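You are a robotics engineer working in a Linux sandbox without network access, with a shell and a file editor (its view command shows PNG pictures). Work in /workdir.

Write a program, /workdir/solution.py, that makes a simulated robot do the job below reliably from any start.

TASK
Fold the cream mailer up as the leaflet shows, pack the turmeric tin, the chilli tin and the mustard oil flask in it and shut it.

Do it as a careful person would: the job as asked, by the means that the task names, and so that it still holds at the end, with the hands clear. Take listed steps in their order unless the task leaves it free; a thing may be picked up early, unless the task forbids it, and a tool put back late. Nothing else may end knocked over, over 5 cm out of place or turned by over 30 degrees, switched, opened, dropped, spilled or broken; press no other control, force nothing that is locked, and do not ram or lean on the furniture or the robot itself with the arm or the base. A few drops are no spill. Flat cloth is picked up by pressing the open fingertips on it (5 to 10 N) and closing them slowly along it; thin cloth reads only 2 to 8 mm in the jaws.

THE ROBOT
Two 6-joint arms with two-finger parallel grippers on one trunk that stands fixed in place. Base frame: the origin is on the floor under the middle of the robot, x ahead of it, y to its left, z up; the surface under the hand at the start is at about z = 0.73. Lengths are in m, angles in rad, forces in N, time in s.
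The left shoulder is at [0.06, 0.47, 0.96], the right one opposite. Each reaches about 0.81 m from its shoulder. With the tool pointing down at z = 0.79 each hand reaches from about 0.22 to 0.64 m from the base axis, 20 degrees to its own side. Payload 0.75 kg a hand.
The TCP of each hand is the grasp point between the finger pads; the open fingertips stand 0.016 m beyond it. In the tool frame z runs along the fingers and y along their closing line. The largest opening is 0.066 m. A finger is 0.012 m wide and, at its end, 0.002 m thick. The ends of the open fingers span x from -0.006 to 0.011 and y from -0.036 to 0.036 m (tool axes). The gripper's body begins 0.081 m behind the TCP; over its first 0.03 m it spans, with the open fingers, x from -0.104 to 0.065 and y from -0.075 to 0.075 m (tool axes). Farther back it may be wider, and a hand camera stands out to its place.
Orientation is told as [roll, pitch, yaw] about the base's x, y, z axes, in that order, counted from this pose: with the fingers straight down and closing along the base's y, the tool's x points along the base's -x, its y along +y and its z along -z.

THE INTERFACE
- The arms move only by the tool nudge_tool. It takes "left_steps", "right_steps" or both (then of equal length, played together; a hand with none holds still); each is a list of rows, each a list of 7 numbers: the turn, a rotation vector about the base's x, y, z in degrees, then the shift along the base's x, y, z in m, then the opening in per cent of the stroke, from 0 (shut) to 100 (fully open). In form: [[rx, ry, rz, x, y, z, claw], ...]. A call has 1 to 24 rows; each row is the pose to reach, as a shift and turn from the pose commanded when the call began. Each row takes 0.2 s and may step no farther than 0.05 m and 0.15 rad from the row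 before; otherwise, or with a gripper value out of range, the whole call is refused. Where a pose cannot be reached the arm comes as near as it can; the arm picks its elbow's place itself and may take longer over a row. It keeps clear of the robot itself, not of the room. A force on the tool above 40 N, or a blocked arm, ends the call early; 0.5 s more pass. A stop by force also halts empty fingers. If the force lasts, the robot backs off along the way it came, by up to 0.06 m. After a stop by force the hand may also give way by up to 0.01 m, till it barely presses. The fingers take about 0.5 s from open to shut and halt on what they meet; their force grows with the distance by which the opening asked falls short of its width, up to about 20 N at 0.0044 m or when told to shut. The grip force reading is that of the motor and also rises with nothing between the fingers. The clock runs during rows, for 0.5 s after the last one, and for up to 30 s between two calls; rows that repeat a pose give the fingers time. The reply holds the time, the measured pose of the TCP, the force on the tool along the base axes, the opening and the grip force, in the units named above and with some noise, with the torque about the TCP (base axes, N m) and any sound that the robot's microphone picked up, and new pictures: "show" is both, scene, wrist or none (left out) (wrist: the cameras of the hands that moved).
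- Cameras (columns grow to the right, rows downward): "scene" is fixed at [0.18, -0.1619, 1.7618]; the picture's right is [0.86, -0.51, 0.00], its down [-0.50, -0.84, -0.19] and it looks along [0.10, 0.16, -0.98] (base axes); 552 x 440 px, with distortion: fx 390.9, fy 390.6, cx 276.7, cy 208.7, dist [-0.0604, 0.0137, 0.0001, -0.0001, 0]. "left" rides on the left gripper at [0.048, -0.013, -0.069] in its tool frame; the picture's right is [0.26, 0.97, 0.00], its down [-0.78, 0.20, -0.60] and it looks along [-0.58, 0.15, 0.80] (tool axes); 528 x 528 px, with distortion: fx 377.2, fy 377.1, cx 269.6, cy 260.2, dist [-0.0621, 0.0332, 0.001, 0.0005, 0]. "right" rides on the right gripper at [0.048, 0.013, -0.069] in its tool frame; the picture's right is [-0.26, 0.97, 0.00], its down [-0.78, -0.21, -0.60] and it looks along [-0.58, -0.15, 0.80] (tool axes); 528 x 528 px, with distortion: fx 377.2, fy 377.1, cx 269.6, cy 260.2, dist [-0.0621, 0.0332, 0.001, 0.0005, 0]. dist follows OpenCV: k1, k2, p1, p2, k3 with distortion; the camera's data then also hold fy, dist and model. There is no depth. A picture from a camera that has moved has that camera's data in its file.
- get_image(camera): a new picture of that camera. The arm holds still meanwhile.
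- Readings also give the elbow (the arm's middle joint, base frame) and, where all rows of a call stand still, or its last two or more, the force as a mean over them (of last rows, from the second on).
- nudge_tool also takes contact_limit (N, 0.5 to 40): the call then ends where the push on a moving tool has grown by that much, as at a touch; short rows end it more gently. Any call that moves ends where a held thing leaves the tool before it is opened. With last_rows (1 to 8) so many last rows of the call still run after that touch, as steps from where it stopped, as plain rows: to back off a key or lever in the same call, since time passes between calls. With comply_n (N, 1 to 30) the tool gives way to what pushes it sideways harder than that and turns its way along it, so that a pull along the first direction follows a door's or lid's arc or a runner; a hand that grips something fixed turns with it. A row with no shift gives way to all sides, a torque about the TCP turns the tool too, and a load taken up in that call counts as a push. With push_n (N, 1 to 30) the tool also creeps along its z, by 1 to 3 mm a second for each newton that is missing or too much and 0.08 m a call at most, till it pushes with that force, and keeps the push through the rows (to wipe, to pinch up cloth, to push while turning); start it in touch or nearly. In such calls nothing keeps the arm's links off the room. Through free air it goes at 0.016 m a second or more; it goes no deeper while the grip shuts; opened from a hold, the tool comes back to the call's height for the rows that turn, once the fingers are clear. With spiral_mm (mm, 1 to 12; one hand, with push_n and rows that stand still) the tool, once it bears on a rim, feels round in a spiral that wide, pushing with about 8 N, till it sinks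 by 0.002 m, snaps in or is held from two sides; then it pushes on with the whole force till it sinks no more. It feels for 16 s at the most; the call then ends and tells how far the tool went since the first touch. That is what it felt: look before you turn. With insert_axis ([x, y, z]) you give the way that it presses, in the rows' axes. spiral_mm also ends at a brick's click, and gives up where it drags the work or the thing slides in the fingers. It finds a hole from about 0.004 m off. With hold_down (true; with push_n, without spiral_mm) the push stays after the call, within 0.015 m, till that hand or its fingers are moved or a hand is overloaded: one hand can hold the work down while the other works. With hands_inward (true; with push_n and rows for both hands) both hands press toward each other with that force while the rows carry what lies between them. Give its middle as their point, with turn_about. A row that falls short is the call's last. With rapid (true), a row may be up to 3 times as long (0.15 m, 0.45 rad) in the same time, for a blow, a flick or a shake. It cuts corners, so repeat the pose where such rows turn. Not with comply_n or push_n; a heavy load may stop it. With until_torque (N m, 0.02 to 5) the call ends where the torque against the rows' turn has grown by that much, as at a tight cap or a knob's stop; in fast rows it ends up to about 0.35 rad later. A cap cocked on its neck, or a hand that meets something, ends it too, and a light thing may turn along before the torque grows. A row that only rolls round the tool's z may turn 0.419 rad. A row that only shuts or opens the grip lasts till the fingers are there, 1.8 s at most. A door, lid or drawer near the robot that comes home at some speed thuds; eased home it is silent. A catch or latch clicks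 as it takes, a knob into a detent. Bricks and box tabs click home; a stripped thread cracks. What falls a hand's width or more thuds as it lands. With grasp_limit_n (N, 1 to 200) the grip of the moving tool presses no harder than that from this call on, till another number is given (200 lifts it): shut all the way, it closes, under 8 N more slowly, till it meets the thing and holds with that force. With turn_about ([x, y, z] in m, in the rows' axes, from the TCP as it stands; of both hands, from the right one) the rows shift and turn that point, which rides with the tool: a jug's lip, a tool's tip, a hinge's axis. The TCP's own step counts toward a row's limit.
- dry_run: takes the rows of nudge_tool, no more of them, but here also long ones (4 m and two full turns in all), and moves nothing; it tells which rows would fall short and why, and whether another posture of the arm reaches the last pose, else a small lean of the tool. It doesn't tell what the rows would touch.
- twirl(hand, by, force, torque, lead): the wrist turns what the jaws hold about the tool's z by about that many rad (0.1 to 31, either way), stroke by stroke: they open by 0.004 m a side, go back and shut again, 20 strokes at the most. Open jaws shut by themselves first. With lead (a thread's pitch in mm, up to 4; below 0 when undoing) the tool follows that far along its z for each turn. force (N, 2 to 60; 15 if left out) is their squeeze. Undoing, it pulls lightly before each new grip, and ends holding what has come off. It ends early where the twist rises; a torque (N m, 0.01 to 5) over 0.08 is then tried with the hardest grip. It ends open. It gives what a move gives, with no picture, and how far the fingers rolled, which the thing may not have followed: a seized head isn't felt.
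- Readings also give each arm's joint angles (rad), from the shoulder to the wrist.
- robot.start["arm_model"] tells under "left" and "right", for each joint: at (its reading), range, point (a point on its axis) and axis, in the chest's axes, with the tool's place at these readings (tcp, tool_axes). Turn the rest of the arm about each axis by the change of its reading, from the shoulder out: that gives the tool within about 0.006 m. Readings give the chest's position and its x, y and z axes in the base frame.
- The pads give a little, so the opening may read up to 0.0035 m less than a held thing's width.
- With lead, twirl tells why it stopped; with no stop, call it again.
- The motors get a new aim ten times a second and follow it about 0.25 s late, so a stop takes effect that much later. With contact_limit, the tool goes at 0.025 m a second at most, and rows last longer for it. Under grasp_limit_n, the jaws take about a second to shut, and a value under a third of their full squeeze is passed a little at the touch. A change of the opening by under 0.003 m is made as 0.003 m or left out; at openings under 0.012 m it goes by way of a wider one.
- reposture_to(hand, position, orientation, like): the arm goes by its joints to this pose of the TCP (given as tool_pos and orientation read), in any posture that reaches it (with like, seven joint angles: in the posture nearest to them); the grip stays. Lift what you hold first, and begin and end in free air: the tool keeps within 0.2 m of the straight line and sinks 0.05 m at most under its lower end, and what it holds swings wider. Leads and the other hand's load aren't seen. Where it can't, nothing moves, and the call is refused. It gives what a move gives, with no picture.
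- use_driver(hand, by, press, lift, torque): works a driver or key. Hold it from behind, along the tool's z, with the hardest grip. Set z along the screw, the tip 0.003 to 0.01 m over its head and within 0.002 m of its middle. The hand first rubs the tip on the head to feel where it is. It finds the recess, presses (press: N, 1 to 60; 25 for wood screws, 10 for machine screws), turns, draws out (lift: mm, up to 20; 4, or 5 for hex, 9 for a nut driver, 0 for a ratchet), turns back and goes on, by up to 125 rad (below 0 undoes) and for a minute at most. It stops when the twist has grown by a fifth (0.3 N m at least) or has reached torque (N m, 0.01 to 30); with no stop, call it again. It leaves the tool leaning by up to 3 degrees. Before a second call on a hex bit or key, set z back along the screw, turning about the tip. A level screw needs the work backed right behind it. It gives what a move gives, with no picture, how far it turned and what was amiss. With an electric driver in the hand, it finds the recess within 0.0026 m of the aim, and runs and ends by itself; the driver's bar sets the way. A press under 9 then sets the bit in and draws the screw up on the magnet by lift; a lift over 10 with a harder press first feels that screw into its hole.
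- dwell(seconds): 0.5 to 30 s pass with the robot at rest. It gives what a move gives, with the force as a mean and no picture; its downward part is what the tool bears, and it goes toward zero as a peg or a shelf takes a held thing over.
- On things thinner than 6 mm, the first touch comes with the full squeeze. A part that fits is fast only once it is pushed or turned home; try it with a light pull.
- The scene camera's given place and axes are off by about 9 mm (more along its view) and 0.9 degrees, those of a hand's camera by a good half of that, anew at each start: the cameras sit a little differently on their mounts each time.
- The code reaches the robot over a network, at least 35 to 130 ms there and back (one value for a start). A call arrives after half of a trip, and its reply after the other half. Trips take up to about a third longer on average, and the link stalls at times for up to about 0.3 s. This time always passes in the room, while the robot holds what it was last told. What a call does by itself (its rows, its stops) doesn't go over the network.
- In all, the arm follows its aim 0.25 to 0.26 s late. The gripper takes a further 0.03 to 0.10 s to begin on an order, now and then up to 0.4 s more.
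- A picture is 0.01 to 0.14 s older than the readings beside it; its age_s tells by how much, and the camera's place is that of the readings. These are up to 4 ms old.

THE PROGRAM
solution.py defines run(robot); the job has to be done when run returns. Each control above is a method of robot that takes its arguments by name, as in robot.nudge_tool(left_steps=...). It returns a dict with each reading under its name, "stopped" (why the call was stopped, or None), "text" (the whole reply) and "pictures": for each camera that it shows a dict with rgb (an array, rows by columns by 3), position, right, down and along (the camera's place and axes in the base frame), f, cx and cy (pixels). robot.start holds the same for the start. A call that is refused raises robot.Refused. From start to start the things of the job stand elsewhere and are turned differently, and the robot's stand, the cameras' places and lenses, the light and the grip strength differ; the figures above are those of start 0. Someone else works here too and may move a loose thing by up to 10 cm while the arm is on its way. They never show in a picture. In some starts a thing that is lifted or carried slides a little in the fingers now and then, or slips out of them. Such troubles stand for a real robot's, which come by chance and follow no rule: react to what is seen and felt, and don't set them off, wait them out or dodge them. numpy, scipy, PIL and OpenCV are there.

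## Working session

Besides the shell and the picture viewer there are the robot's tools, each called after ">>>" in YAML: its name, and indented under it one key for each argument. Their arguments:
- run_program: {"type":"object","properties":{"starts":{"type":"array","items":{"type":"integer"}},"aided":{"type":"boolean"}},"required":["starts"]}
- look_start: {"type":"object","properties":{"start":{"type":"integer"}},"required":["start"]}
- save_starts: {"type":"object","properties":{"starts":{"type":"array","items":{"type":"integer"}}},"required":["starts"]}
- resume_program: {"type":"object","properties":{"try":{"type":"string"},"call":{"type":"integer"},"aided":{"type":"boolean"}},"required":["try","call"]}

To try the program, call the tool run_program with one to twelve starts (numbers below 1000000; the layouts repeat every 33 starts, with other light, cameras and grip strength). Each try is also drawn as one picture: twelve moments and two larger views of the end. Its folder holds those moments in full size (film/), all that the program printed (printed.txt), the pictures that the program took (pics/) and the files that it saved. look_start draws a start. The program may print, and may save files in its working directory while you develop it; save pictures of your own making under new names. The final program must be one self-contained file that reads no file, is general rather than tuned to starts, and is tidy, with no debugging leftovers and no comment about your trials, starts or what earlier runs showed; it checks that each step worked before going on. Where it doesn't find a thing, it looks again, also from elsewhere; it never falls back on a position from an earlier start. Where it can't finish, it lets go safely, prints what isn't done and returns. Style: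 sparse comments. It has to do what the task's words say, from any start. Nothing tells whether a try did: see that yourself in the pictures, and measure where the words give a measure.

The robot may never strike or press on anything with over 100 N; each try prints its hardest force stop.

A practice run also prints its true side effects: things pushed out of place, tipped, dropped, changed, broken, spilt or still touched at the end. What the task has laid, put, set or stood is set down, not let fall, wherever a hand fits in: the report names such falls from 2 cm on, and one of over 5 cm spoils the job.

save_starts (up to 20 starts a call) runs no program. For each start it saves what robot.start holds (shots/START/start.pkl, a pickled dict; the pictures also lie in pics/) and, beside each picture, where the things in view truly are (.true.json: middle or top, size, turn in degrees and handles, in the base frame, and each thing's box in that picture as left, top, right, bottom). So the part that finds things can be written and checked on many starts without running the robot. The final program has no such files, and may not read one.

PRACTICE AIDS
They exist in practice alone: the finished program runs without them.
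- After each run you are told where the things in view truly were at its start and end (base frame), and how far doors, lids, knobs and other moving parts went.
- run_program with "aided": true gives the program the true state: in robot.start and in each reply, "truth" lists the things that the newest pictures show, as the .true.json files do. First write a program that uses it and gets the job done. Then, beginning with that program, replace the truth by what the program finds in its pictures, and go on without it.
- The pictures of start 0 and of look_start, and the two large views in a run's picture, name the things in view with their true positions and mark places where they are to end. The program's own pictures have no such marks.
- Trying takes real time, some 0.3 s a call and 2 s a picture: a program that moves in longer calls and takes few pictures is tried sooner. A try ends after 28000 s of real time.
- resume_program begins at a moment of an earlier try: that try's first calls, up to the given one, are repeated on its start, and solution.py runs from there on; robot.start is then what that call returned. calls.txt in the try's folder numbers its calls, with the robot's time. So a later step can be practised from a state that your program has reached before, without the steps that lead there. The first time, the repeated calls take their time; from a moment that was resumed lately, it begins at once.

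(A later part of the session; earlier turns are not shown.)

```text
                                                                                                                                                                                                                                                                                                                                                                                                                                                                                                                                                                                                                                                                                                                                                                                                                                                                                                                                                                                                                                                                                                                                                                                                                                                                                                                                                                                                                                                                                                                                                                                                                                                                                                                                                                                                                                                                                                                                                                                                                                                                                                                                                                                                                                                                                                                                                                                                                           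                                                                                                                                                                     end

start 215: the program ran to its end; ended at 711 s after 301 calls; force stops 0; side effects: none; picture: runs/073_start215/film.png
truly, at the start (base frame, m): cream mailer middle [0.348, -0.07, 0.743], turned -90.0 degrees; turmeric tin middle [0.383, 0.18, 0.755], turned -11.0 degrees; cream mailer inside top [0.352, -0.07, 0.744], turned -90.0 degrees; chilli tin middle [0.572, 0.164, 0.755], turned -50.0 degrees; mustard oil flask middle [0.464, -0.419, 0.752], turned -33.0 degrees; cream mailer left wall top middle [0.348, 0.075, 0.743], turned to -0.0 degrees (shut 90.0, open 0.0); cream mailer left outer wall middle [0.348, 0.047, 0.743], turned to 0.0 degrees (shut 90.0, open 0.0); cream mailer left inner wall middle [0.348, 0.103, 0.743], turned to -0.0 degrees (shut 90.0, open 0.0); cream mailer left front ear middle [0.273, 0.041, 0.743], turned to -0.0 degrees (shut 90.0, open 0.0); cream mailer left back ear middle [0.423, 0.041, 0.743], turned to 0.0 degrees (shut 90.0, open 0.0); cream mailer right outer wall middle [0.348, -0.187, 0.743], turned to 0.0 degrees (shut 90.0, open 0.0); cream mailer right wall top middle [0.348, -0.215, 0.743], turned to -0.0 degrees (shut 90.0, open 0.0); cream mailer right back ear middle [0.423, -0.18, 0.743], turned to 0.0 degrees (shut 90.0, open 0.0); cream mailer right inner wall middle [0.348, -0.243, 0.743], turned to -0.0 degrees (shut 90.0, open 0.0); cream mailer right front ear middle [0.273, -0.18, 0.743], turned to -0.0 degrees (shut 90.0, open 0.0); cream mailer right lid wing middle [0.503, -0.171, 0.743], turned to 0.0 degrees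 (shut 90.0, open 0.0)
truly, at the end (base frame, m): cream mailer middle [0.335, -0.014, 0.743], turned -89.0 degrees; cream mailer right wall top middle [0.336, -0.103, 0.795], turned to 95.7 degrees (shut 90.0, open 0.0); cream mailer left wall top middle [0.334, 0.075, 0.795], turned to 95.7 degrees (shut 90.0, open 0.0); cream mailer right outer wall middle [0.336, -0.105, 0.769], turned to 89.5 degrees (shut 90.0, open 0.0); cream mailer right lid wing middle [0.334, -0.095, 0.774], turned to 92.6 degrees (shut 90.0, open 0.0); cream mailer left outer wall middle [0.334, 0.077, 0.769], turned to 89.5 degrees (shut 90.0, open 0.0); cream mailer left lid wing middle [0.333, 0.068, 0.774], turned to 92.9 degrees (shut 90.0, open 0.0); cream mailer right inner wall middle [0.335, -0.1, 0.769], turned to 83.4 degrees (shut 90.0, open 0.0); cream mailer left inner wall middle [0.334, 0.072, 0.769], turned to 83.5 degrees (shut 90.0, open 0.0); cream mailer lid middle [0.335, -0.014, 0.793], turned to 90.7 degrees (shut 90.0, open 0.0); blue styling board middle [0.413, -0.07, 0.736], turned -90.0 degrees; cream mailer back wall middle [0.385, -0.013, 0.769], turned to 91.5 degrees (shut 90.0, open 0.0); cream mailer tuck flap middle [0.285, -0.014, 0.768], turned to 88.8 degrees (shut 90.0, open 0.0); cream mailer front wall middle [0.283, -0.014, 0.769], turned to 89.0 degrees (shut 90.0, open 0.0); red towel middle [0.571, 0.428, 0.755], its own corners [[0.664, 0.356, 0.731], [0.557, 0.448, 0.731], [0.521, 0.362, 0.731], [0.651, 0.473, 0.731]], 21% lying open; mailer leaflet middle [0.747, -0.091, 0.863], turned -85.0 degrees
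truly, parts that move: cream mailer left wall top turns from 90 (shut) to 0 (open) degrees: -0 at the start, -1.5 to 102.9 on the way, 95.7 at the end; cream mailer left outer wall turns from 90 (shut) to 0 (open) degrees: 0 at the start, -1.5 to 90.5 on the way, 89.5 at the end; cream mailer left inner wall turns from 90 (shut) to 0 (open) degrees: -0 at the start, -0 to 107.3 on the way, 83.5 at the end; cream mailer left front ear turns from 90 (shut) to 0 (open) degrees: -0 at the start, -23.2 to 161.4 on the way, 89.4 at the end; cream mailer left back ear turns from 90 (shut) to 0 (open) degrees: 0 at the start, -7.2 to 167.3 on the way, 89.5 at the end; cream mailer right outer wall turns from 90 (shut) to 0 (open) degrees: 0 at the start, 0 to 91.1 on the way, 89.5 at the end; cream mailer right wall top turns from 90 (shut) to 0 (open) degrees: -0 at the start, -0 to 97.2 on the way, 95.7 at the end; cream mailer right back ear turns from 90 (shut) to 0 (open) degrees: 0 at the start, -1 to 167.9 on the way, 89.5 at the end
                                                                                                                                                                                                                                                                                                                                                                                                                                                                                                                                                                                                                                                                                                                                                                                                                                                                                                                                                                                                                                                                                                                                                                                                                                                                                                                                                                                                      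                                                                                                                                                                                                                                                                                                                                                                                                                                                                                                                                                                                                                                                                                                                                                                                                                                                                                                                                                                                                                                                                                                                                                                                          end

start 216: the program ran to its end; ended at 666 s after 287 calls; force stops 0; side effects: none; picture: runs/073_start216/film.png
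truly, at the start (base frame, m): cream mailer middle [0.348, -0.02, 0.743], turned -90.0 degrees; turmeric tin middle [0.443, 0.262, 0.755], turned 105.0 degrees; cream mailer inside top [0.352, -0.02, 0.744], turned -90.0 degrees; chilli tin middle [0.558, 0.252, 0.755], turned -72.0 degrees; mustard oil flask middle [0.387, -0.313, 0.752], turned -52.0 degrees; cream mailer right front ear middle [0.273, -0.13, 0.743], turned to -0.0 degrees (shut 90.0, open 0.0); cream mailer left front ear middle [0.273, 0.091, 0.743], turned to -0.0 degrees (shut 90.0, open 0.0); cream mailer front wall middle [0.271, -0.02, 0.743], turned to 0.0 degrees (shut 90.0, open 0.0); cream mailer right outer wall middle [0.348, -0.137, 0.743], turned to 0.0 degrees (shut 90.0, open 0.0); cream mailer left wall top middle [0.348, 0.125, 0.743], turned to -0.0 degrees (shut 90.0, open 0.0); cream mailer left outer wall middle [0.348, 0.097, 0.743], turned to 0.0 degrees (shut 90.0, open 0.0); cream mailer right wall top middle [0.348, -0.165, 0.743], turned to -0.0 degrees (shut 90.0, open 0.0); cream mailer left inner wall middle [0.348, 0.153, 0.743], turned to -0.0 degrees (shut 90.0, open 0.0); cream mailer right inner wall middle [0.348, -0.193, 0.743], turned to -0.0 degrees (shut 90.0, open 0.0); cream mailer right back ear middle [0.423, -0.13, 0.743], turned to 0.0 degrees (shut 90.0, open 0.0); cream mailer back wall middle [0.425, -0.02, 0.743], turned to -0.0 degrees (shut 90.0, open 0.0)
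truly, at the end (base frame, m): cream mailer right wall top middle [0.338, -0.105, 0.795], turned to 88.3 degrees (shut 90.0, open 0.0); cream mailer left wall top middle [0.335, 0.073, 0.795], turned to 95.9 degrees (shut 90.0, open 0.0); cream mailer right outer wall middle [0.338, -0.107, 0.769], turned to 89.5 degrees (shut 90.0, open 0.0); cream mailer left outer wall middle [0.335, 0.075, 0.769], turned to 89.5 degrees (shut 90.0, open 0.0); cream mailer right lid wing middle [0.337, -0.098, 0.774], turned to 90.7 degrees (shut 90.0, open 0.0); cream mailer left lid wing middle [0.335, 0.066, 0.774], turned to 92.6 degrees (shut 90.0, open 0.0); cream mailer right inner wall middle [0.338, -0.102, 0.77], turned to 90.9 degrees (shut 90.0, open 0.0); cream mailer left inner wall middle [0.336, 0.07, 0.769], turned to 83.3 degrees (shut 90.0, open 0.0); cream mailer lid middle [0.336, -0.016, 0.793], turned to 90.8 degrees (shut 90.0, open 0.0); cream mailer front wall middle [0.285, -0.016, 0.769], turned to 89.0 degrees (shut 90.0, open 0.0); cream mailer tuck flap middle [0.287, -0.016, 0.768], turned to 88.8 degrees (shut 90.0, open 0.0); cream mailer back wall middle [0.387, -0.015, 0.769], turned to 91.5 degrees (shut 90.0, open 0.0); blue styling board middle [0.413, -0.02, 0.736], turned -90.0 degrees; red towel middle [0.571, 0.478, 0.755], its own corners [[0.664, 0.406, 0.731], [0.557, 0.498, 0.731], [0.521, 0.412, 0.731], [0.651, 0.523, 0.731]], 21% lying open; mailer leaflet middle [0.733, -0.027, 0.863], turned -92.0 degrees
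truly, parts that move: cream mailer right front ear turns from 90 (shut) to 0 (open) degrees: -0 at the start, -27.7 to 161.8 on the way, 89.4 at the end; cream mailer left front ear turns from 90 (shut) to 0 (open) degrees: -0 at the start, -27.7 to 161.7 on the way, 89.4 at the end; cream mailer front wall turns from 90 (shut) to 0 (open) degrees: 0 at the start, 0 to 149.5 on the way, 89 at the end; cream mailer right outer wall turns from 90 (shut) to 0 (open) degrees: 0 at the start, 0 to 90.6 on the way, 89.5 at the end; cream mailer left wall top turns from 90 (shut) to 0 (open) degrees: -0 at the start, -1.4 to 102.9 on the way, 95.9 at the end; cream mailer left outer wall turns from 90 (shut) to 0 (open) degrees: 0 at the start, -1.4 to 90.5 on the way, 89.5 at the end; cream mailer right wall top turns from 90 (shut) to 0 (open) degrees: -0 at the start, -0 to 90 on the way, 88.3 at the end; cream mailer left inner wall turns from 90 (shut) to 0 (open) degrees: -0 at the start, -0 to 105.8 on the way, 83.3 at the end
                                                                                                                                                                                                                                                                                                                                                                                                                                                                                                                                                                                                                                                                                                                                                                                                                                                                                                                                                                                                                                                                                                                                                                                                                                                                                                                                                                                                           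                                                                                                                                                                                                                                                                                                                                                                                                                                                                                                                                                                                                                                                                                                                                                                                                                                                                                                                                                                                                                                                                                                                                                                                     end

start 217: the program ran to its end; ended at 666 s after 290 calls; force stops 0; side effects: none; picture: runs/073_start217/film.png
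truly, at the start (base frame, m): cream mailer middle [0.348, -0.02, 0.743], turned -90.0 degrees; turmeric tin middle [0.327, 0.237, 0.755], turned 160.0 degrees; cream mailer inside top [0.352, -0.02, 0.744], turned -90.0 degrees; chilli tin middle [0.511, 0.304, 0.755], turned 81.0 degrees; mustard oil flask middle [0.349, -0.338, 0.752], turned -7.0 degrees; cream mailer right outer wall middle [0.348, -0.137, 0.743], turned to 0.0 degrees (shut 90.0, open 0.0); cream mailer right wall top middle [0.348, -0.165, 0.743], turned to -0.0 degrees (shut 90.0, open 0.0); cream mailer right back ear middle [0.423, -0.13, 0.743], turned to 0.0 degrees (shut 90.0, open 0.0); cream mailer right front ear middle [0.273, -0.13, 0.743], turned to -0.0 degrees (shut 90.0, open 0.0); cream mailer left inner wall middle [0.348, 0.153, 0.743], turned to -0.0 degrees (shut 90.0, open 0.0); cream mailer back wall middle [0.425, -0.02, 0.743], turned to -0.0 degrees (shut 90.0, open 0.0); cream mailer right inner wall middle [0.348, -0.193, 0.743], turned to -0.0 degrees (shut 90.0, open 0.0); cream mailer front wall middle [0.271, -0.02, 0.743], turned to 0.0 degrees (shut 90.0, open 0.0); blue styling board middle [0.413, -0.02, 0.736], turned -90.0 degrees; cream mailer left wall top middle [0.348, 0.125, 0.743], turned to -0.0 degrees (shut 90.0, open 0.0); cream mailer left outer wall middle [0.348, 0.097, 0.743], turned to 0.0 degrees (shut 90.0, open 0.0)
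truly, at the end (base frame, m): cream mailer middle [0.338, -0.01, 0.743], turned -89.0 degrees; cream mailer left wall top middle [0.337, 0.078, 0.795], turned to 96.7 degrees (shut 90.0, open 0.0); cream mailer right wall top middle [0.339, -0.099, 0.795], turned to 87.1 degrees (shut 90.0, open 0.0); cream mailer left outer wall middle [0.337, 0.081, 0.769], turned to 89.5 degrees (shut 90.0, open 0.0); cream mailer left lid wing middle [0.336, 0.071, 0.774], turned to 92.6 degrees (shut 90.0, open 0.0); cream mailer left inner wall middle [0.337, 0.075, 0.769], turned to 82.4 degrees (shut 90.0, open 0.0); cream mailer right outer wall middle [0.339, -0.102, 0.769], turned to 89.5 degrees (shut 90.0, open 0.0); cream mailer right lid wing middle [0.338, -0.093, 0.774], turned to 88.9 degrees (shut 90.0, open 0.0); cream mailer right inner wall middle [0.339, -0.096, 0.77], turned to 92.1 degrees (shut 90.0, open 0.0); cream mailer lid middle [0.338, -0.01, 0.793], turned to 90.8 degrees (shut 90.0, open 0.0); cream mailer back wall middle [0.388, -0.01, 0.769], turned to 91.5 degrees (shut 90.0, open 0.0); cream mailer front wall middle [0.287, -0.011, 0.769], turned to 89.0 degrees (shut 90.0, open 0.0); cream mailer tuck flap middle [0.289, -0.011, 0.768], turned to 88.8 degrees (shut 90.0, open 0.0); blue styling board middle [0.413, -0.02, 0.736], turned -90.0 degrees; mailer leaflet middle [0.734, 0.071, 0.863], turned -85.0 degrees; red towel middle [0.571, 0.478, 0.755], its own corners [[0.664, 0.406, 0.731], [0.557, 0.498, 0.731], [0.521, 0.412, 0.731], [0.651, 0.523, 0.731]], 21% lying open
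truly, parts that move: cream mailer right outer wall turns from 90 (shut) to 0 (open) degrees: 0 at the start, 0 to 91 on the way, 89.5 at the end; cream mailer right wall top turns from 90 (shut) to 0 (open) degrees: -0 at the start, -0 to 93.1 on the way, 87.1 at the end; cream mailer right back ear turns from 90 (shut) to 0 (open) degrees: 0 at the start, -0.9 to 166.6 on the way, 89.5 at the end; cream mailer right front ear turns from 90 (shut) to 0 (open) degrees: -0 at the start, -26.9 to 159.8 on the way, 89.4 at the end; cream mailer left inner wall turns from 90 (shut) to 0 (open) degrees: -0 at the start, -0 to 106.7 on the way, 82.4 at the end; cream mailer back wall turns from 90 (shut) to 0 (open) degrees: -0 at the start, -0 to 143.8 on the way, 91.5 at the end; cream mailer right inner wall turns from 90 (shut) to 0 (open) degrees: -0 at the start, -0 to 108.1 on the way, 92.1 at the end; cream mailer front wall turns from 90 (shut) to 0 (open) degrees: 0 at the start, 0 to 148.7 on the way, 89 at the end
                                                                                                                                                                                                                                                                                                                                                                                                                                                                                                                                                                                                                                                                                                                                                                                                                                                                                                                                                                                                                                                                                                                                                                                                                                                                                                                                                                                                                  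                                                                                                                                                                                                                                                                                                                                                                                                                                                                                                                                                                                                                                                                                                                                                                                                                                                                                                                                                                                                                                                                                                                                                                              end

start 218: the program ran to its end; ended at 686 s after 300 calls; force stops 0; side effects: none; picture: runs/073_start218/film.png
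truly, at the start (base frame, m): cream mailer middle [0.398, -0.02, 0.743], turned -90.0 degrees; turmeric tin middle [0.398, 0.351, 0.755], turned 139.0 degrees; cream mailer inside top [0.402, -0.02, 0.744], turned -90.0 degrees; chilli tin middle [0.577, 0.271, 0.755], turned -25.0 degrees; mustard oil flask middle [0.456, -0.32, 0.752], turned 46.0 degrees; cream mailer right front ear middle [0.323, -0.13, 0.743], turned to -0.0 degrees (shut 90.0, open 0.0); cream mailer front wall middle [0.321, -0.02, 0.743], turned to 0.0 degrees (shut 90.0, open 0.0); cream mailer left inner wall middle [0.398, 0.153, 0.743], turned to -0.0 degrees (shut 90.0, open 0.0); cream mailer right outer wall middle [0.398, -0.137, 0.743], turned to 0.0 degrees (shut 90.0, open 0.0); cream mailer left wall top middle [0.398, 0.125, 0.743], turned to -0.0 degrees (shut 90.0, open 0.0); cream mailer right wall top middle [0.398, -0.165, 0.743], turned to -0.0 degrees (shut 90.0, open 0.0); cream mailer right inner wall middle [0.398, -0.193, 0.743], turned to -0.0 degrees (shut 90.0, open 0.0); cream mailer left outer wall middle [0.398, 0.097, 0.743], turned to 0.0 degrees (shut 90.0, open 0.0); cream mailer left front ear middle [0.323, 0.09, 0.743], turned to -0.0 degrees (shut 90.0, open 0.0); cream mailer left back ear middle [0.473, 0.09, 0.743], turned to 0.0 degrees (shut 90.0, open 0.0); cream mailer right back ear middle [0.473, -0.13, 0.743], turned to 0.0 degrees (shut 90.0, open 0.0)
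truly, at the end (base frame, m): cream mailer inside top [0.332, -0.017, 0.744], turned -90.0 degrees; cream mailer right wall top middle [0.328, -0.106, 0.795], turned to 95.7 degrees (shut 90.0, open 0.0); cream mailer left wall top middle [0.328, 0.071, 0.795], turned to 95.8 degrees (shut 90.0, open 0.0); cream mailer right outer wall middle [0.328, -0.108, 0.769], turned to 89.5 degrees (shut 90.0, open 0.0); cream mailer right lid wing middle [0.327, -0.099, 0.774], turned to 93.5 degrees (shut 90.0, open 0.0); cream mailer right inner wall middle [0.328, -0.103, 0.769], turned to 83.5 degrees (shut 90.0, open 0.0); cream mailer left outer wall middle [0.327, 0.074, 0.769], turned to 89.5 degrees (shut 90.0, open 0.0); cream mailer left lid wing middle [0.327, 0.064, 0.774], turned to 92.1 degrees (shut 90.0, open 0.0); cream mailer left inner wall middle [0.328, 0.068, 0.769], turned to 83.4 degrees (shut 90.0, open 0.0); cream mailer lid middle [0.328, -0.017, 0.793], turned to 90.8 degrees (shut 90.0, open 0.0); cream mailer back wall middle [0.378, -0.017, 0.769], turned to 91.5 degrees (shut 90.0, open 0.0); cream mailer front wall middle [0.276, -0.018, 0.769], turned to 89.0 degrees (shut 90.0, open 0.0); cream mailer tuck flap middle [0.278, -0.018, 0.768], turned to 88.7 degrees (shut 90.0, open 0.0); blue styling board middle [0.463, -0.02, 0.736], turned -90.0 degrees
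truly, parts that move: cream mailer right front ear turns from 90 (shut) to 0 (open) degrees: -0 at the start, -27.7 to 161.3 on the way, 89.4 at the end; cream mailer front wall turns from 90 (shut) to 0 (open) degrees: 0 at the start, 0 to 149 on the way, 89 at the end; cream mailer left inner wall turns from 90 (shut) to 0 (open) degrees: -0 at the start, -0.1 to 106.5 on the way, 83.4 at the end; cream mailer right outer wall turns from 90 (shut) to 0 (open) degrees: 0 at the start, 0 to 90.6 on the way, 89.5 at the end; cream mailer left wall top turns from 90 (shut) to 0 (open) degrees: -0 at the start, -1.4 to 103 on the way, 95.8 at the end; cream mailer right wall top turns from 90 (shut) to 0 (open) degrees: -0 at the start, -0 to 97.5 on the way, 95.7 at the end; cream mailer right inner wall turns from 90 (shut) to 0 (open) degrees: -0 at the start, -0 to 107.4 on the way, 83.5 at the end; cream mailer left outer wall turns from 90 (shut) to 0 (open) degrees: 0 at the start, -1.5 to 90.5 on the way, 89.5 at the end
                                                                                                                                                                                                                                                                                                                                                                                                                                                                                                                                                                                                                                                                                                                                                                                                                                                                                                                                                                                                                                                                                                                                                                                                                                                                                                                                                                                                            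                                                                                                                                                                                                                                                                                                                                                                                                                                                                                                                                                                                                                                                                                                                                                                                                                                                                                                                                                                                                                                                                                                                                                                                    end

start 219: the program ran to its end; ended at 799 s after 340 calls; force stops 0; side effects: none; picture: runs/073_start219/film.png
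truly, at the start (base frame, m): cream mailer middle [0.348, -0.12, 0.743], turned -90.0 degrees; turmeric tin middle [0.395, 0.227, 0.755], turned -161.0 degrees; cream mailer inside top [0.352, -0.12, 0.744], turned -90.0 degrees; chilli tin middle [0.472, 0.128, 0.755], turned 18.0 degrees; mustard oil flask middle [0.46, -0.362, 0.752], turned 57.0 degrees; cream mailer front wall middle [0.271, -0.12, 0.743], turned to 0.0 degrees (shut 90.0, open 0.0); cream mailer right front ear middle [0.273, -0.23, 0.743], turned to -0.0 degrees (shut 90.0, open 0.0); cream mailer right outer wall middle [0.348, -0.237, 0.743], turned to 0.0 degrees (shut 90.0, open 0.0); cream mailer right wall top middle [0.348, -0.265, 0.743], turned to -0.0 degrees (shut 90.0, open 0.0); cream mailer back wall middle [0.425, -0.12, 0.743], turned to -0.0 degrees (shut 90.0, open 0.0); blue styling board middle [0.413, -0.12, 0.736], turned -90.0 degrees; cream mailer right back ear middle [0.423, -0.23, 0.743], turned to 0.0 degrees (shut 90.0, open 0.0); cream mailer right inner wall middle [0.348, -0.293, 0.743], turned to -0.0 degrees (shut 90.0, open 0.0); cream mailer left front ear middle [0.273, -0.01, 0.743], turned to -0.0 degrees (shut 90.0, open 0.0); cream mailer left inner wall middle [0.348, 0.053, 0.743], turned to -0.0 degrees (shut 90.0, open 0.0); cream mailer left outer wall middle [0.348, -0.003, 0.743], turned to 0.0 degrees (shut 90.0, open 0.0)
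truly, at the end (base frame, m): cream mailer left wall top middle [0.336, 0.074, 0.795], turned to 95.5 degrees (shut 90.0, open 0.0); cream mailer right wall top middle [0.337, -0.104, 0.795], turned to 87.1 degrees (shut 90.0, open 0.0); cream mailer left outer wall middle [0.336, 0.076, 0.769], turned to 89.5 degrees (shut 90.0, open 0.0); cream mailer left lid wing middle [0.335, 0.066, 0.774], turned to 92.9 degrees (shut 90.0, open 0.0); cream mailer left inner wall middle [0.336, 0.071, 0.769], turned to 83.7 degrees (shut 90.0, open 0.0); cream mailer right outer wall middle [0.337, -0.106, 0.769], turned to 89.5 degrees (shut 90.0, open 0.0); cream mailer right lid wing middle [0.336, -0.097, 0.774], turned to 92.6 degrees (shut 90.0, open 0.0); cream mailer right inner wall middle [0.337, -0.101, 0.77], turned to 92.0 degrees (shut 90.0, open 0.0); blue styling board middle [0.413, -0.12, 0.736], turned -90.0 degrees; cream mailer lid middle [0.336, -0.015, 0.793], turned to 90.8 degrees (shut 90.0, open 0.0); cream mailer back wall middle [0.387, -0.015, 0.769], turned to 91.5 degrees (shut 90.0, open 0.0); cream mailer tuck flap middle [0.287, -0.015, 0.768], turned to 88.8 degrees (shut 90.0, open 0.0); cream mailer front wall middle [0.285, -0.015, 0.769], turned to 89.0 degrees (shut 90.0, open 0.0); red towel middle [0.571, 0.378, 0.755], its own corners [[0.664, 0.306, 0.731], [0.557, 0.398, 0.731], [0.521, 0.312, 0.731], [0.652, 0.422, 0.731]], 21% lying open; mailer leaflet middle [0.747, -0.091, 0.863], turned -94.0 degrees
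truly, parts that move: cream mailer front wall turns from 90 (shut) to 0 (open) degrees: 0 at the start, 0 to 147.8 on the way, 89 at the end; cream mailer right front ear turns from 90 (shut) to 0 (open) degrees: -0 at the start, -24.4 to 160.8 on the way, 89.4 at the end; cream mailer right outer wall turns from 90 (shut) to 0 (open) degrees: 0 at the start, 0 to 90.5 on the way, 89.5 at the end; cream mailer right wall top turns from 90 (shut) to 0 (open) degrees: -0 at the start, -0 to 91.9 on the way, 87.1 at the end; cream mailer back wall turns from 90 (shut) to 0 (open) degrees: -0 at the start, -0.1 to 144 on the way, 91.5 at the end; cream mailer right back ear turns from 90 (shut) to 0 (open) degrees: 0 at the start, -1.1 to 165.6 on the way, 89.5 at the end; cream mailer right inner wall turns from 90 (shut) to 0 (open) degrees: -0 at the start, -0.2 to 108.2 on the way, 92 at the end; cream mailer left front ear turns from 90 (shut) to 0 (open) degrees: -0 at the start, -24.4 to 161 on the way, 89.4 at the end
                                                                                                                                                                                                                                                                                                                                                                                                                                                                                                                                                                                                                                                                                                                                                                                                                                                                                                                                                                                                                                                                                                                                                                                                                                                                                                                                                                                                                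                                                                                                                                                                                                                                                                                                                                                                                                                                                                                                                                                                                                                                                                                                                                                                                                                                                                                                                                                                                                                                                                                                                                                                                end

start 221: the program ran to its end; ended at 749 s after 320 calls; force stops 0; side effects: none; picture: runs/073_start221/film.png
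truly, at the start (base frame, m): cream mailer middle [0.348, -0.02, 0.743], turned -90.0 degrees; turmeric tin middle [0.367, 0.297, 0.755], turned -112.0 degrees; cream mailer inside top [0.352, -0.02, 0.744], turned -90.0 degrees; chilli tin middle [0.498, 0.328, 0.755], turned 38.0 degrees; mustard oil flask middle [0.481, -0.376, 0.752], turned 80.0 degrees; cream mailer left inner wall middle [0.348, 0.153, 0.743], turned to -0.0 degrees (shut 90.0, open 0.0); cream mailer front wall middle [0.271, -0.02, 0.743], turned to 0.0 degrees (shut 90.0, open 0.0); cream mailer right front ear middle [0.273, -0.13, 0.743], turned to -0.0 degrees (shut 90.0, open 0.0); cream mailer left wall top middle [0.348, 0.125, 0.743], turned to -0.0 degrees (shut 90.0, open 0.0); cream mailer right outer wall middle [0.348, -0.137, 0.743], turned to 0.0 degrees (shut 90.0, open 0.0); cream mailer left outer wall middle [0.348, 0.097, 0.743], turned to 0.0 degrees (shut 90.0, open 0.0); cream mailer right wall top middle [0.348, -0.165, 0.743], turned to -0.0 degrees (shut 90.0, open 0.0); cream mailer left back ear middle [0.423, 0.09, 0.743], turned to 0.0 degrees (shut 90.0, open 0.0); cream mailer left front ear middle [0.273, 0.09, 0.743], turned to -0.0 degrees (shut 90.0, open 0.0); cream mailer right inner wall middle [0.348, -0.193, 0.743], turned to -0.0 degrees (shut 90.0, open 0.0); cream mailer back wall middle [0.425, -0.02, 0.743], turned to -0.0 degrees (shut 90.0, open 0.0)
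truly, at the end (base frame, m): cream mailer left wall top middle [0.33, 0.079, 0.795], turned to 95.9 degrees (shut 90.0, open 0.0); cream mailer right wall top middle [0.328, -0.098, 0.795], turned to 87.8 degrees (shut 90.0, open 0.0); cream mailer left outer wall middle [0.33, 0.082, 0.769], turned to 89.5 degrees (shut 90.0, open 0.0); cream mailer left lid wing middle [0.329, 0.072, 0.774], turned to 92.3 degrees (shut 90.0, open 0.0); cream mailer right outer wall middle [0.328, -0.1, 0.769], turned to 89.5 degrees (shut 90.0, open 0.0); cream mailer left inner wall middle [0.33, 0.077, 0.769], turned to 83.2 degrees (shut 90.0, open 0.0); cream mailer right lid wing middle [0.327, -0.091, 0.774], turned to 91.9 degrees (shut 90.0, open 0.0); cream mailer right inner wall middle [0.328, -0.095, 0.77], turned to 91.4 degrees (shut 90.0, open 0.0); cream mailer lid middle [0.329, -0.009, 0.793], turned to 90.8 degrees (shut 90.0, open 0.0); cream mailer back wall middle [0.379, -0.01, 0.769], turned to 91.5 degrees (shut 90.0, open 0.0); cream mailer tuck flap middle [0.28, -0.009, 0.768], turned to 88.8 degrees (shut 90.0, open 0.0); cream mailer front wall middle [0.278, -0.009, 0.769], turned to 89.0 degrees (shut 90.0, open 0.0); blue styling board middle [0.413, -0.02, 0.736], turned -90.0 degrees; red towel middle [0.571, 0.478, 0.755], its own corners [[0.664, 0.406, 0.731], [0.557, 0.498, 0.731], [0.521, 0.412, 0.731], [0.652, 0.522, 0.731]], 21% lying open; mailer leaflet middle [0.755, 0.08, 0.863], turned -89.0 degrees
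truly, parts that move: cream mailer left inner wall turns from 90 (shut) to 0 (open) degrees: -0 at the start, -0 to 107.9 on the way, 83.2 at the end; cream mailer front wall turns from 90 (shut) to 0 (open) degrees: 0 at the start, 0 to 149 on the way, 89 at the end; cream mailer right front ear turns from 90 (shut) to 0 (open) degrees: -0 at the start, -27.6 to 159.7 on the way, 89.4 at the end; cream mailer left wall top turns from 90 (shut) to 0 (open) degrees: -0 at the start, -1.4 to 103.1 on the way, 95.9 at the end; cream mailer right outer wall turns from 90 (shut) to 0 (open) degrees: 0 at the start, 0 to 90.6 on the way, 89.5 at the end; cream mailer left outer wall turns from 90 (shut) to 0 (open) degrees: 0 at the start, -1.5 to 90.5 on the way, 89.5 at the end; cream mailer right wall top turns from 90 (shut) to 0 (open) degrees: -0 at the start, -0 to 95.7 on the way, 87.8 at the end; cream mailer left back ear turns from 90 (shut) to 0 (open) degrees: 0 at the start, -8.9 to 164.9 on the way, 89.5 at the end
                                                                                                                                                                                                                                                                                                                                                                                                                                                                                                                                                                                                                                                                                                                                                                                                                                                                                                                                                                                                                                                                                                                                                                                                                                                                                                                                                                                                              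                                                                                                                                                                                                                                                                                                                                                                                                                                                                                                                                                                                                                                                                                                                                                                                                                                                                                                                                                                                                                                                                                                                                                                                  end

start 222: the program ran to its end; ended at 712 s after 306 calls; force stops 0; side effects: none; picture: runs/073_start222/film.png
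truly, at the start (base frame, m): cream mailer middle [0.398, -0.02, 0.743], turned -90.0 degrees; turmeric tin middle [0.389, 0.236, 0.755], turned -136.0 degrees; cream mailer inside top [0.402, -0.02, 0.744], turned -90.0 degrees; chilli tin middle [0.54, 0.188, 0.755], turned -14.0 degrees; mustard oil flask middle [0.464, -0.353, 0.752], turned 121.0 degrees; cream mailer right inner wall middle [0.398, -0.193, 0.743], turned to -0.0 degrees (shut 90.0, open 0.0); cream mailer right wall top middle [0.398, -0.165, 0.743], turned to -0.0 degrees (shut 90.0, open 0.0); cream mailer right outer wall middle [0.398, -0.137, 0.743], turned to 0.0 degrees (shut 90.0, open 0.0); cream mailer right front ear middle [0.323, -0.13, 0.743], turned to -0.0 degrees (shut 90.0, open 0.0); cream mailer right back ear middle [0.473, -0.13, 0.743], turned to 0.0 degrees (shut 90.0, open 0.0); cream mailer left front ear middle [0.323, 0.09, 0.743], turned to -0.0 degrees (shut 90.0, open 0.0); cream mailer left wall top middle [0.398, 0.125, 0.743], turned to -0.0 degrees (shut 90.0, open 0.0); cream mailer left inner wall middle [0.398, 0.153, 0.743], turned to -0.0 degrees (shut 90.0, open 0.0); cream mailer front wall middle [0.321, -0.02, 0.743], turned to 0.0 degrees (shut 90.0, open 0.0); cream mailer left outer wall middle [0.398, 0.097, 0.743], turned to 0.0 degrees (shut 90.0, open 0.0); cream mailer right lid wing middle [0.552, -0.122, 0.743], turned to 0.0 degrees (shut 90.0, open 0.0)
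truly, at the end (base frame, m): cream mailer middle [0.336, -0.01, 0.743], turned -88.0 degrees; cream mailer right wall top middle [0.339, -0.099, 0.795], turned to 96.0 degrees (shut 90.0, open 0.0); cream mailer left wall top middle [0.333, 0.079, 0.795], turned to 96.2 degrees (shut 90.0, open 0.0); cream mailer right outer wall middle [0.339, -0.101, 0.769], turned to 89.5 degrees (shut 90.0, open 0.0); cream mailer right lid wing middle [0.337, -0.092, 0.774], turned to 91.7 degrees (shut 90.0, open 0.0); cream mailer right inner wall middle [0.338, -0.096, 0.769], turned to 83.2 degrees (shut 90.0, open 0.0); cream mailer left outer wall middle [0.333, 0.081, 0.769], turned to 89.5 degrees (shut 90.0, open 0.0); cream mailer left lid wing middle [0.332, 0.072, 0.774], turned to 92.2 degrees (shut 90.0, open 0.0); cream mailer left inner wall middle [0.333, 0.076, 0.769], turned to 83.0 degrees (shut 90.0, open 0.0); cream mailer lid middle [0.335, -0.01, 0.793], turned to 90.8 degrees (shut 90.0, open 0.0); cream mailer front wall middle [0.284, -0.012, 0.769], turned to 89.0 degrees (shut 90.0, open 0.0); cream mailer tuck flap middle [0.286, -0.012, 0.768], turned to 88.7 degrees (shut 90.0, open 0.0); cream mailer back wall middle [0.386, -0.009, 0.769], turned to 91.4 degrees (shut 90.0, open 0.0); blue styling board middle [0.463, -0.02, 0.736], turned -90.0 degrees
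truly, parts that move: cream mailer right inner wall turns from 90 (shut) to 0 (open) degrees: -0 at the start, -0.9 to 107.3 on the way, 83.2 at the end; cream mailer right wall top turns from 90 (shut) to 0 (open) degrees: -0 at the start, -0 to 97.6 on the way, 96 at the end; cream mailer right outer wall turns from 90 (shut) to 0 (open) degrees: 0 at the start, 0 to 90.7 on the way, 89.5 at the end; cream mailer right front ear turns from 90 (shut) to 0 (open) degrees: -0 at the start, -22.2 to 160.6 on the way, 89.4 at the end; cream mailer right back ear turns from 90 (shut) to 0 (open) degrees: 0 at the start, -1 to 165.4 on the way, 89.5 at the end; cream mailer left front ear turns from 90 (shut) to 0 (open) degrees: -0 at the start, -22.2 to 161.1 on the way, 89.4 at the end; cream mailer left wall top turns from 90 (shut) to 0 (open) degrees: -0 at the start, -1.4 to 102.8 on the way, 96.2 at the end; cream mailer left inner wall turns from 90 (shut) to 0 (open) degrees: -0 at the start, -1.2 to 106.7 on the way, 83 at the end
                                                                                                                                                                                                                                                                                                                                                                                                                                                                                                                                                                                                                                                                                                                                                                                                                                                                                                                                                                                                                                                                                                                                                                                                                                                                                                                                                                                                 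                                                                                                                                                                                                                                                                                                                                                                                                                                                                                                                                                                                                                                                                                                                                                                                                                                                                                                                                                                                                                                                                                                                                                                                               end

start 223: the program ran to its end; ended at 795 s after 350 calls; force stops 0; side effects: none; picture: runs/073_start223/film.png
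truly, at the start (base frame, m): cream mailer middle [0.348, -0.02, 0.743], turned -90.0 degrees; turmeric tin middle [0.336, 0.342, 0.755], turned 175.0 degrees; cream mailer inside top [0.352, -0.02, 0.744], turned -90.0 degrees; chilli tin middle [0.527, 0.176, 0.755], turned -114.0 degrees; mustard oil flask middle [0.332, -0.258, 0.752], turned 46.0 degrees; cream mailer left inner wall middle [0.348, 0.153, 0.743], turned to -0.0 degrees (shut 90.0, open 0.0); cream mailer left wall top middle [0.348, 0.125, 0.743], turned to -0.0 degrees (shut 90.0, open 0.0); cream mailer left outer wall middle [0.348, 0.097, 0.743], turned to 0.0 degrees (shut 90.0, open 0.0); cream mailer right outer wall middle [0.348, -0.137, 0.743], turned to 0.0 degrees (shut 90.0, open 0.0); cream mailer right wall top middle [0.348, -0.165, 0.743], turned to -0.0 degrees (shut 90.0, open 0.0); cream mailer right front ear middle [0.273, -0.13, 0.743], turned to -0.0 degrees (shut 90.0, open 0.0); cream mailer right back ear middle [0.423, -0.13, 0.743], turned to 0.0 degrees (shut 90.0, open 0.0); cream mailer left front ear middle [0.273, 0.09, 0.743], turned to -0.0 degrees (shut 90.0, open 0.0); cream mailer left back ear middle [0.423, 0.09, 0.743], turned to 0.0 degrees (shut 90.0, open 0.0); cream mailer front wall middle [0.271, -0.02, 0.743], turned to 0.0 degrees (shut 90.0, open 0.0); cream mailer right inner wall middle [0.348, -0.193, 0.743], turned to -0.0 degrees (shut 90.0, open 0.0)
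truly, at the end (base frame, m): cream mailer right wall top middle [0.334, -0.105, 0.795], turned to 95.7 degrees (shut 90.0, open 0.0); cream mailer left wall top middle [0.328, 0.073, 0.795], turned to 95.6 degrees (shut 90.0, open 0.0); cream mailer right outer wall middle [0.334, -0.107, 0.769], turned to 89.5 degrees (shut 90.0, open 0.0); cream mailer right lid wing middle [0.333, -0.097, 0.774], turned to 93.7 degrees (shut 90.0, open 0.0); cream mailer right inner wall middle [0.334, -0.102, 0.769], turned to 83.5 degrees (shut 90.0, open 0.0); cream mailer left outer wall middle [0.328, 0.075, 0.769], turned to 89.5 degrees (shut 90.0, open 0.0); cream mailer left lid wing middle [0.327, 0.066, 0.774], turned to 92.8 degrees (shut 90.0, open 0.0); cream mailer left inner wall middle [0.328, 0.07, 0.769], turned to 83.6 degrees (shut 90.0, open 0.0); cream mailer lid middle [0.331, -0.016, 0.793], turned to 90.8 degrees (shut 90.0, open 0.0); cream mailer front wall middle [0.28, -0.018, 0.769], turned to 89.0 degrees (shut 90.0, open 0.0); cream mailer tuck flap middle [0.282, -0.018, 0.768], turned to 88.8 degrees (shut 90.0, open 0.0); cream mailer back wall middle [0.381, -0.014, 0.769], turned to 91.4 degrees (shut 90.0, open 0.0); blue styling board middle [0.413, -0.02, 0.736], turned -90.0 degrees; red towel middle [0.571, 0.478, 0.755], its own corners [[0.664, 0.406, 0.731], [0.557, 0.498, 0.731], [0.521, 0.412, 0.731], [0.652, 0.522, 0.731]], 21% lying open
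truly, parts that move: cream mailer left inner wall turns from 90 (shut) to 0 (open) degrees: -0 at the start, -0.7 to 106.1 on the way, 83.6 at the end; cream mailer left wall top turns from 90 (shut) to 0 (open) degrees: -0 at the start, -1.4 to 103 on the way, 95.6 at the end; cream mailer left outer wall turns from 90 (shut) to 0 (open) degrees: 0 at the start, -1.5 to 90.5 on the way, 89.5 at the end; cream mailer right outer wall turns from 90 (shut) to 0 (open) degrees: 0 at the start, 0 to 90.5 on the way, 89.5 at the end; cream mailer right wall top turns from 90 (shut) to 0 (open) degrees: -0 at the start, -0 to 97.7 on the way, 95.7 at the end; cream mailer right front ear turns from 90 (shut) to 0 (open) degrees: -0 at the start, -27.7 to 162.8 on the way, 89.4 at the end; cream mailer right back ear turns from 90 (shut) to 0 (open) degrees: 0 at the start, -1 to 166.2 on the way, 89.5 at the end; cream mailer left front ear turns from 90 (shut) to 0 (open) degrees: -0 at the start, -27.7 to 161.3 on the way, 89.4 at the end
                                                                                                                                                                                                                                                                                                                                                                                                                                                                                                                                                                                                                                                                                                                                                                                                                                                                                                                                                                                                                                                                                                                                                                                                                                                                                                                                                                                                  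                                                                                                                                                                                                                                                                                                                                                                                                                                                                                                                                                                                                                                                                                                                                                                                                                                                                                                                                                                                                                                                                                                                                                                                              end
```

```bash
cd /workdir; ls; ls dev; wc -l dev/[a-h]_*.py; cat dev/mk.sh; for s in 204 214 215 216 217 218 219 221 222 223; do echo == $s; grep -E "^(STEP|Not done|The mailer|Traceback|[a-z ]+: [a-z])" runs/073_start$s/printed.txt | cut -c1-150; done
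```

```text
__pycache__
dev
pics
runs
shots
solution.py
start0
a_core.py
b_cal.py
base0.py
c_box.py
d_see.py
e10.py
e11.py
e12.py
e13.py
e14.py
e15.py
e16.py
e2.py
e3.py
e4.py
e5.py
e6.py
e7.py
e8.py
e9.py
e_items.py
f_steps.py
fit1.py
fit2.py
fit3.py
fit4.py
full.py
g_lid.py
geo.py
h_main.py
it.py
kin0.py
layouts.pkl
lib.py
mk.sh
mock.py
mont.py
old_shut.py
reg.py
sets.py
sm.sh
stiff.py
tr.sh
tt.sh
vis0.py
vt.py
z_dev.py
  555 dev/a_core.py
   82 dev/b_cal.py
   75 dev/c_box.py
  257 dev/d_see.py
   67 dev/e_items.py
  247 dev/f_steps.py
  244 dev/g_lid.py
  178 dev/h_main.py
 1705 total
cd /workdir; cat dev/[a-h]_*.py dev/z_dev.py dev/$1.py > solution.py; python3 -m py_compile solution.py
== 204
STEP fold the front wall
STEP fold the back wall
STEP fold the right ears
STEP fold the left ears
STEP raise the left side
STEP raise the right side
STEP roll the right side
STEP roll the left side
STEP roll the left side
STEP pack the turmeric tin
STEP pack the chilli tin
STEP pack the mustard oil flask
STEP fold the tuck flap
STEP fold the right wing
STEP fold the left wing
STEP shut the lid
The mailer is folded, packed and shut.
== 214
STEP fold the front wall
STEP fold the back wall
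STEP fold the right ears
STEP fold the left ears
STEP raise the left side
STEP raise the right side
STEP roll the right side
STEP roll the left side
STEP pack the turmeric tin
STEP pack the chilli tin
STEP pack the mustard oil flask
STEP fold the tuck flap
STEP fold the right wing
STEP fold the left wing
STEP shut the lid
The mailer is folded, packed and shut.
== 215
STEP fold the front wall
STEP fold the back wall
STEP fold the right ears
STEP fold the left ears
STEP raise the left side
STEP raise the right side
STEP roll the right side
STEP roll the left side
STEP move the tray
STEP pack the turmeric tin
STEP pack the chilli tin
STEP pack the mustard oil flask
STEP fold the tuck flap
STEP fold the right wing
STEP fold the left wing
STEP shut the lid
The mailer is folded, packed and shut.
== 216
STEP fold the front wall
STEP fold the back wall
STEP fold the right ears
STEP fold the left ears
STEP raise the left side
STEP raise the right side
STEP roll the right side
STEP roll the left side
STEP pack the turmeric tin
STEP pack the chilli tin
STEP pack the mustard oil flask
STEP fold the tuck flap
STEP fold the right wing
STEP fold the left wing
STEP shut the lid
The mailer is folded, packed and shut.
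== 217
STEP fold the front wall
STEP fold the back wall
STEP fold the right ears
STEP fold the left ears
STEP raise the left side
STEP raise the right side
STEP roll the right side
STEP roll the left side
STEP pack the turmeric tin
STEP pack the chilli tin
STEP pack the mustard oil flask
STEP fold the tuck flap
STEP fold the right wing
STEP fold the left wing
STEP shut the lid
The mailer is folded, packed and shut.
== 218
STEP fold the front wall
STEP fold the back wall
STEP fold the right ears
STEP fold the left ears
STEP raise the left side
STEP raise the right side
STEP roll the right side
STEP roll the left side
STEP pack the turmeric tin
STEP pack the chilli tin
STEP pack the mustard oil flask
STEP fold the tuck flap
STEP fold the right wing
STEP fold the left wing
STEP shut the lid
The mailer is folded, packed and shut.
== 219
STEP fold the front wall
STEP fold the back wall
STEP fold the right ears
STEP fold the left ears
STEP raise the left side
STEP raise the right side
STEP roll the right side
STEP roll the right side
STEP roll the left side
STEP roll the left side
STEP move the tray
STEP pack the turmeric tin
STEP pack the chilli tin
STEP pack the mustard oil flask
STEP fold the tuck flap
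STEP fold the right wing
STEP fold the left wing
STEP shut the lid
The mailer is folded, packed and shut.
== 221
STEP find the turmeric tin
STEP fold the front wall
STEP fold the back wall
STEP fold the right ears
STEP fold the left ears
STEP raise the left side
STEP raise the right side
STEP roll the right side
STEP roll the left side
STEP pack the turmeric tin
STEP pack the chilli tin
STEP pack the mustard oil flask
pack the mustard oil flask: the mustard oil flask is not where it was
STEP pack the mustard oil flask
STEP fold the tuck flap
STEP fold the right wing
STEP fold the left wing
STEP shut the lid
The mailer is folded, packed and shut.
== 222
STEP fold the front wall
STEP fold the back wall
STEP fold the right ears
STEP fold the left ears
STEP raise the left side
STEP raise the left side
STEP raise the right side
STEP roll the right side
STEP roll the left side
STEP pack the turmeric tin
STEP pack the chilli tin
STEP pack the mustard oil flask
STEP fold the tuck flap
STEP fold the right wing
STEP fold the left wing
STEP shut the lid
The mailer is folded, packed and shut.
== 223
STEP find the turmeric tin
STEP set the mustard oil flask aside
STEP find the mustard oil flask
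STEP fold the front wall
STEP fold the back wall
STEP fold the right ears
STEP fold the left ears
STEP raise the left side
STEP raise the left side
STEP raise the right side
STEP roll the right side
STEP roll the left side
STEP pack the turmeric tin
STEP pack the chilli tin
STEP pack the mustard oil flask
STEP fold the tuck flap
STEP fold the right wing
STEP fold the left wing
STEP shut the lid
The mailer is folded, packed and shut.
```

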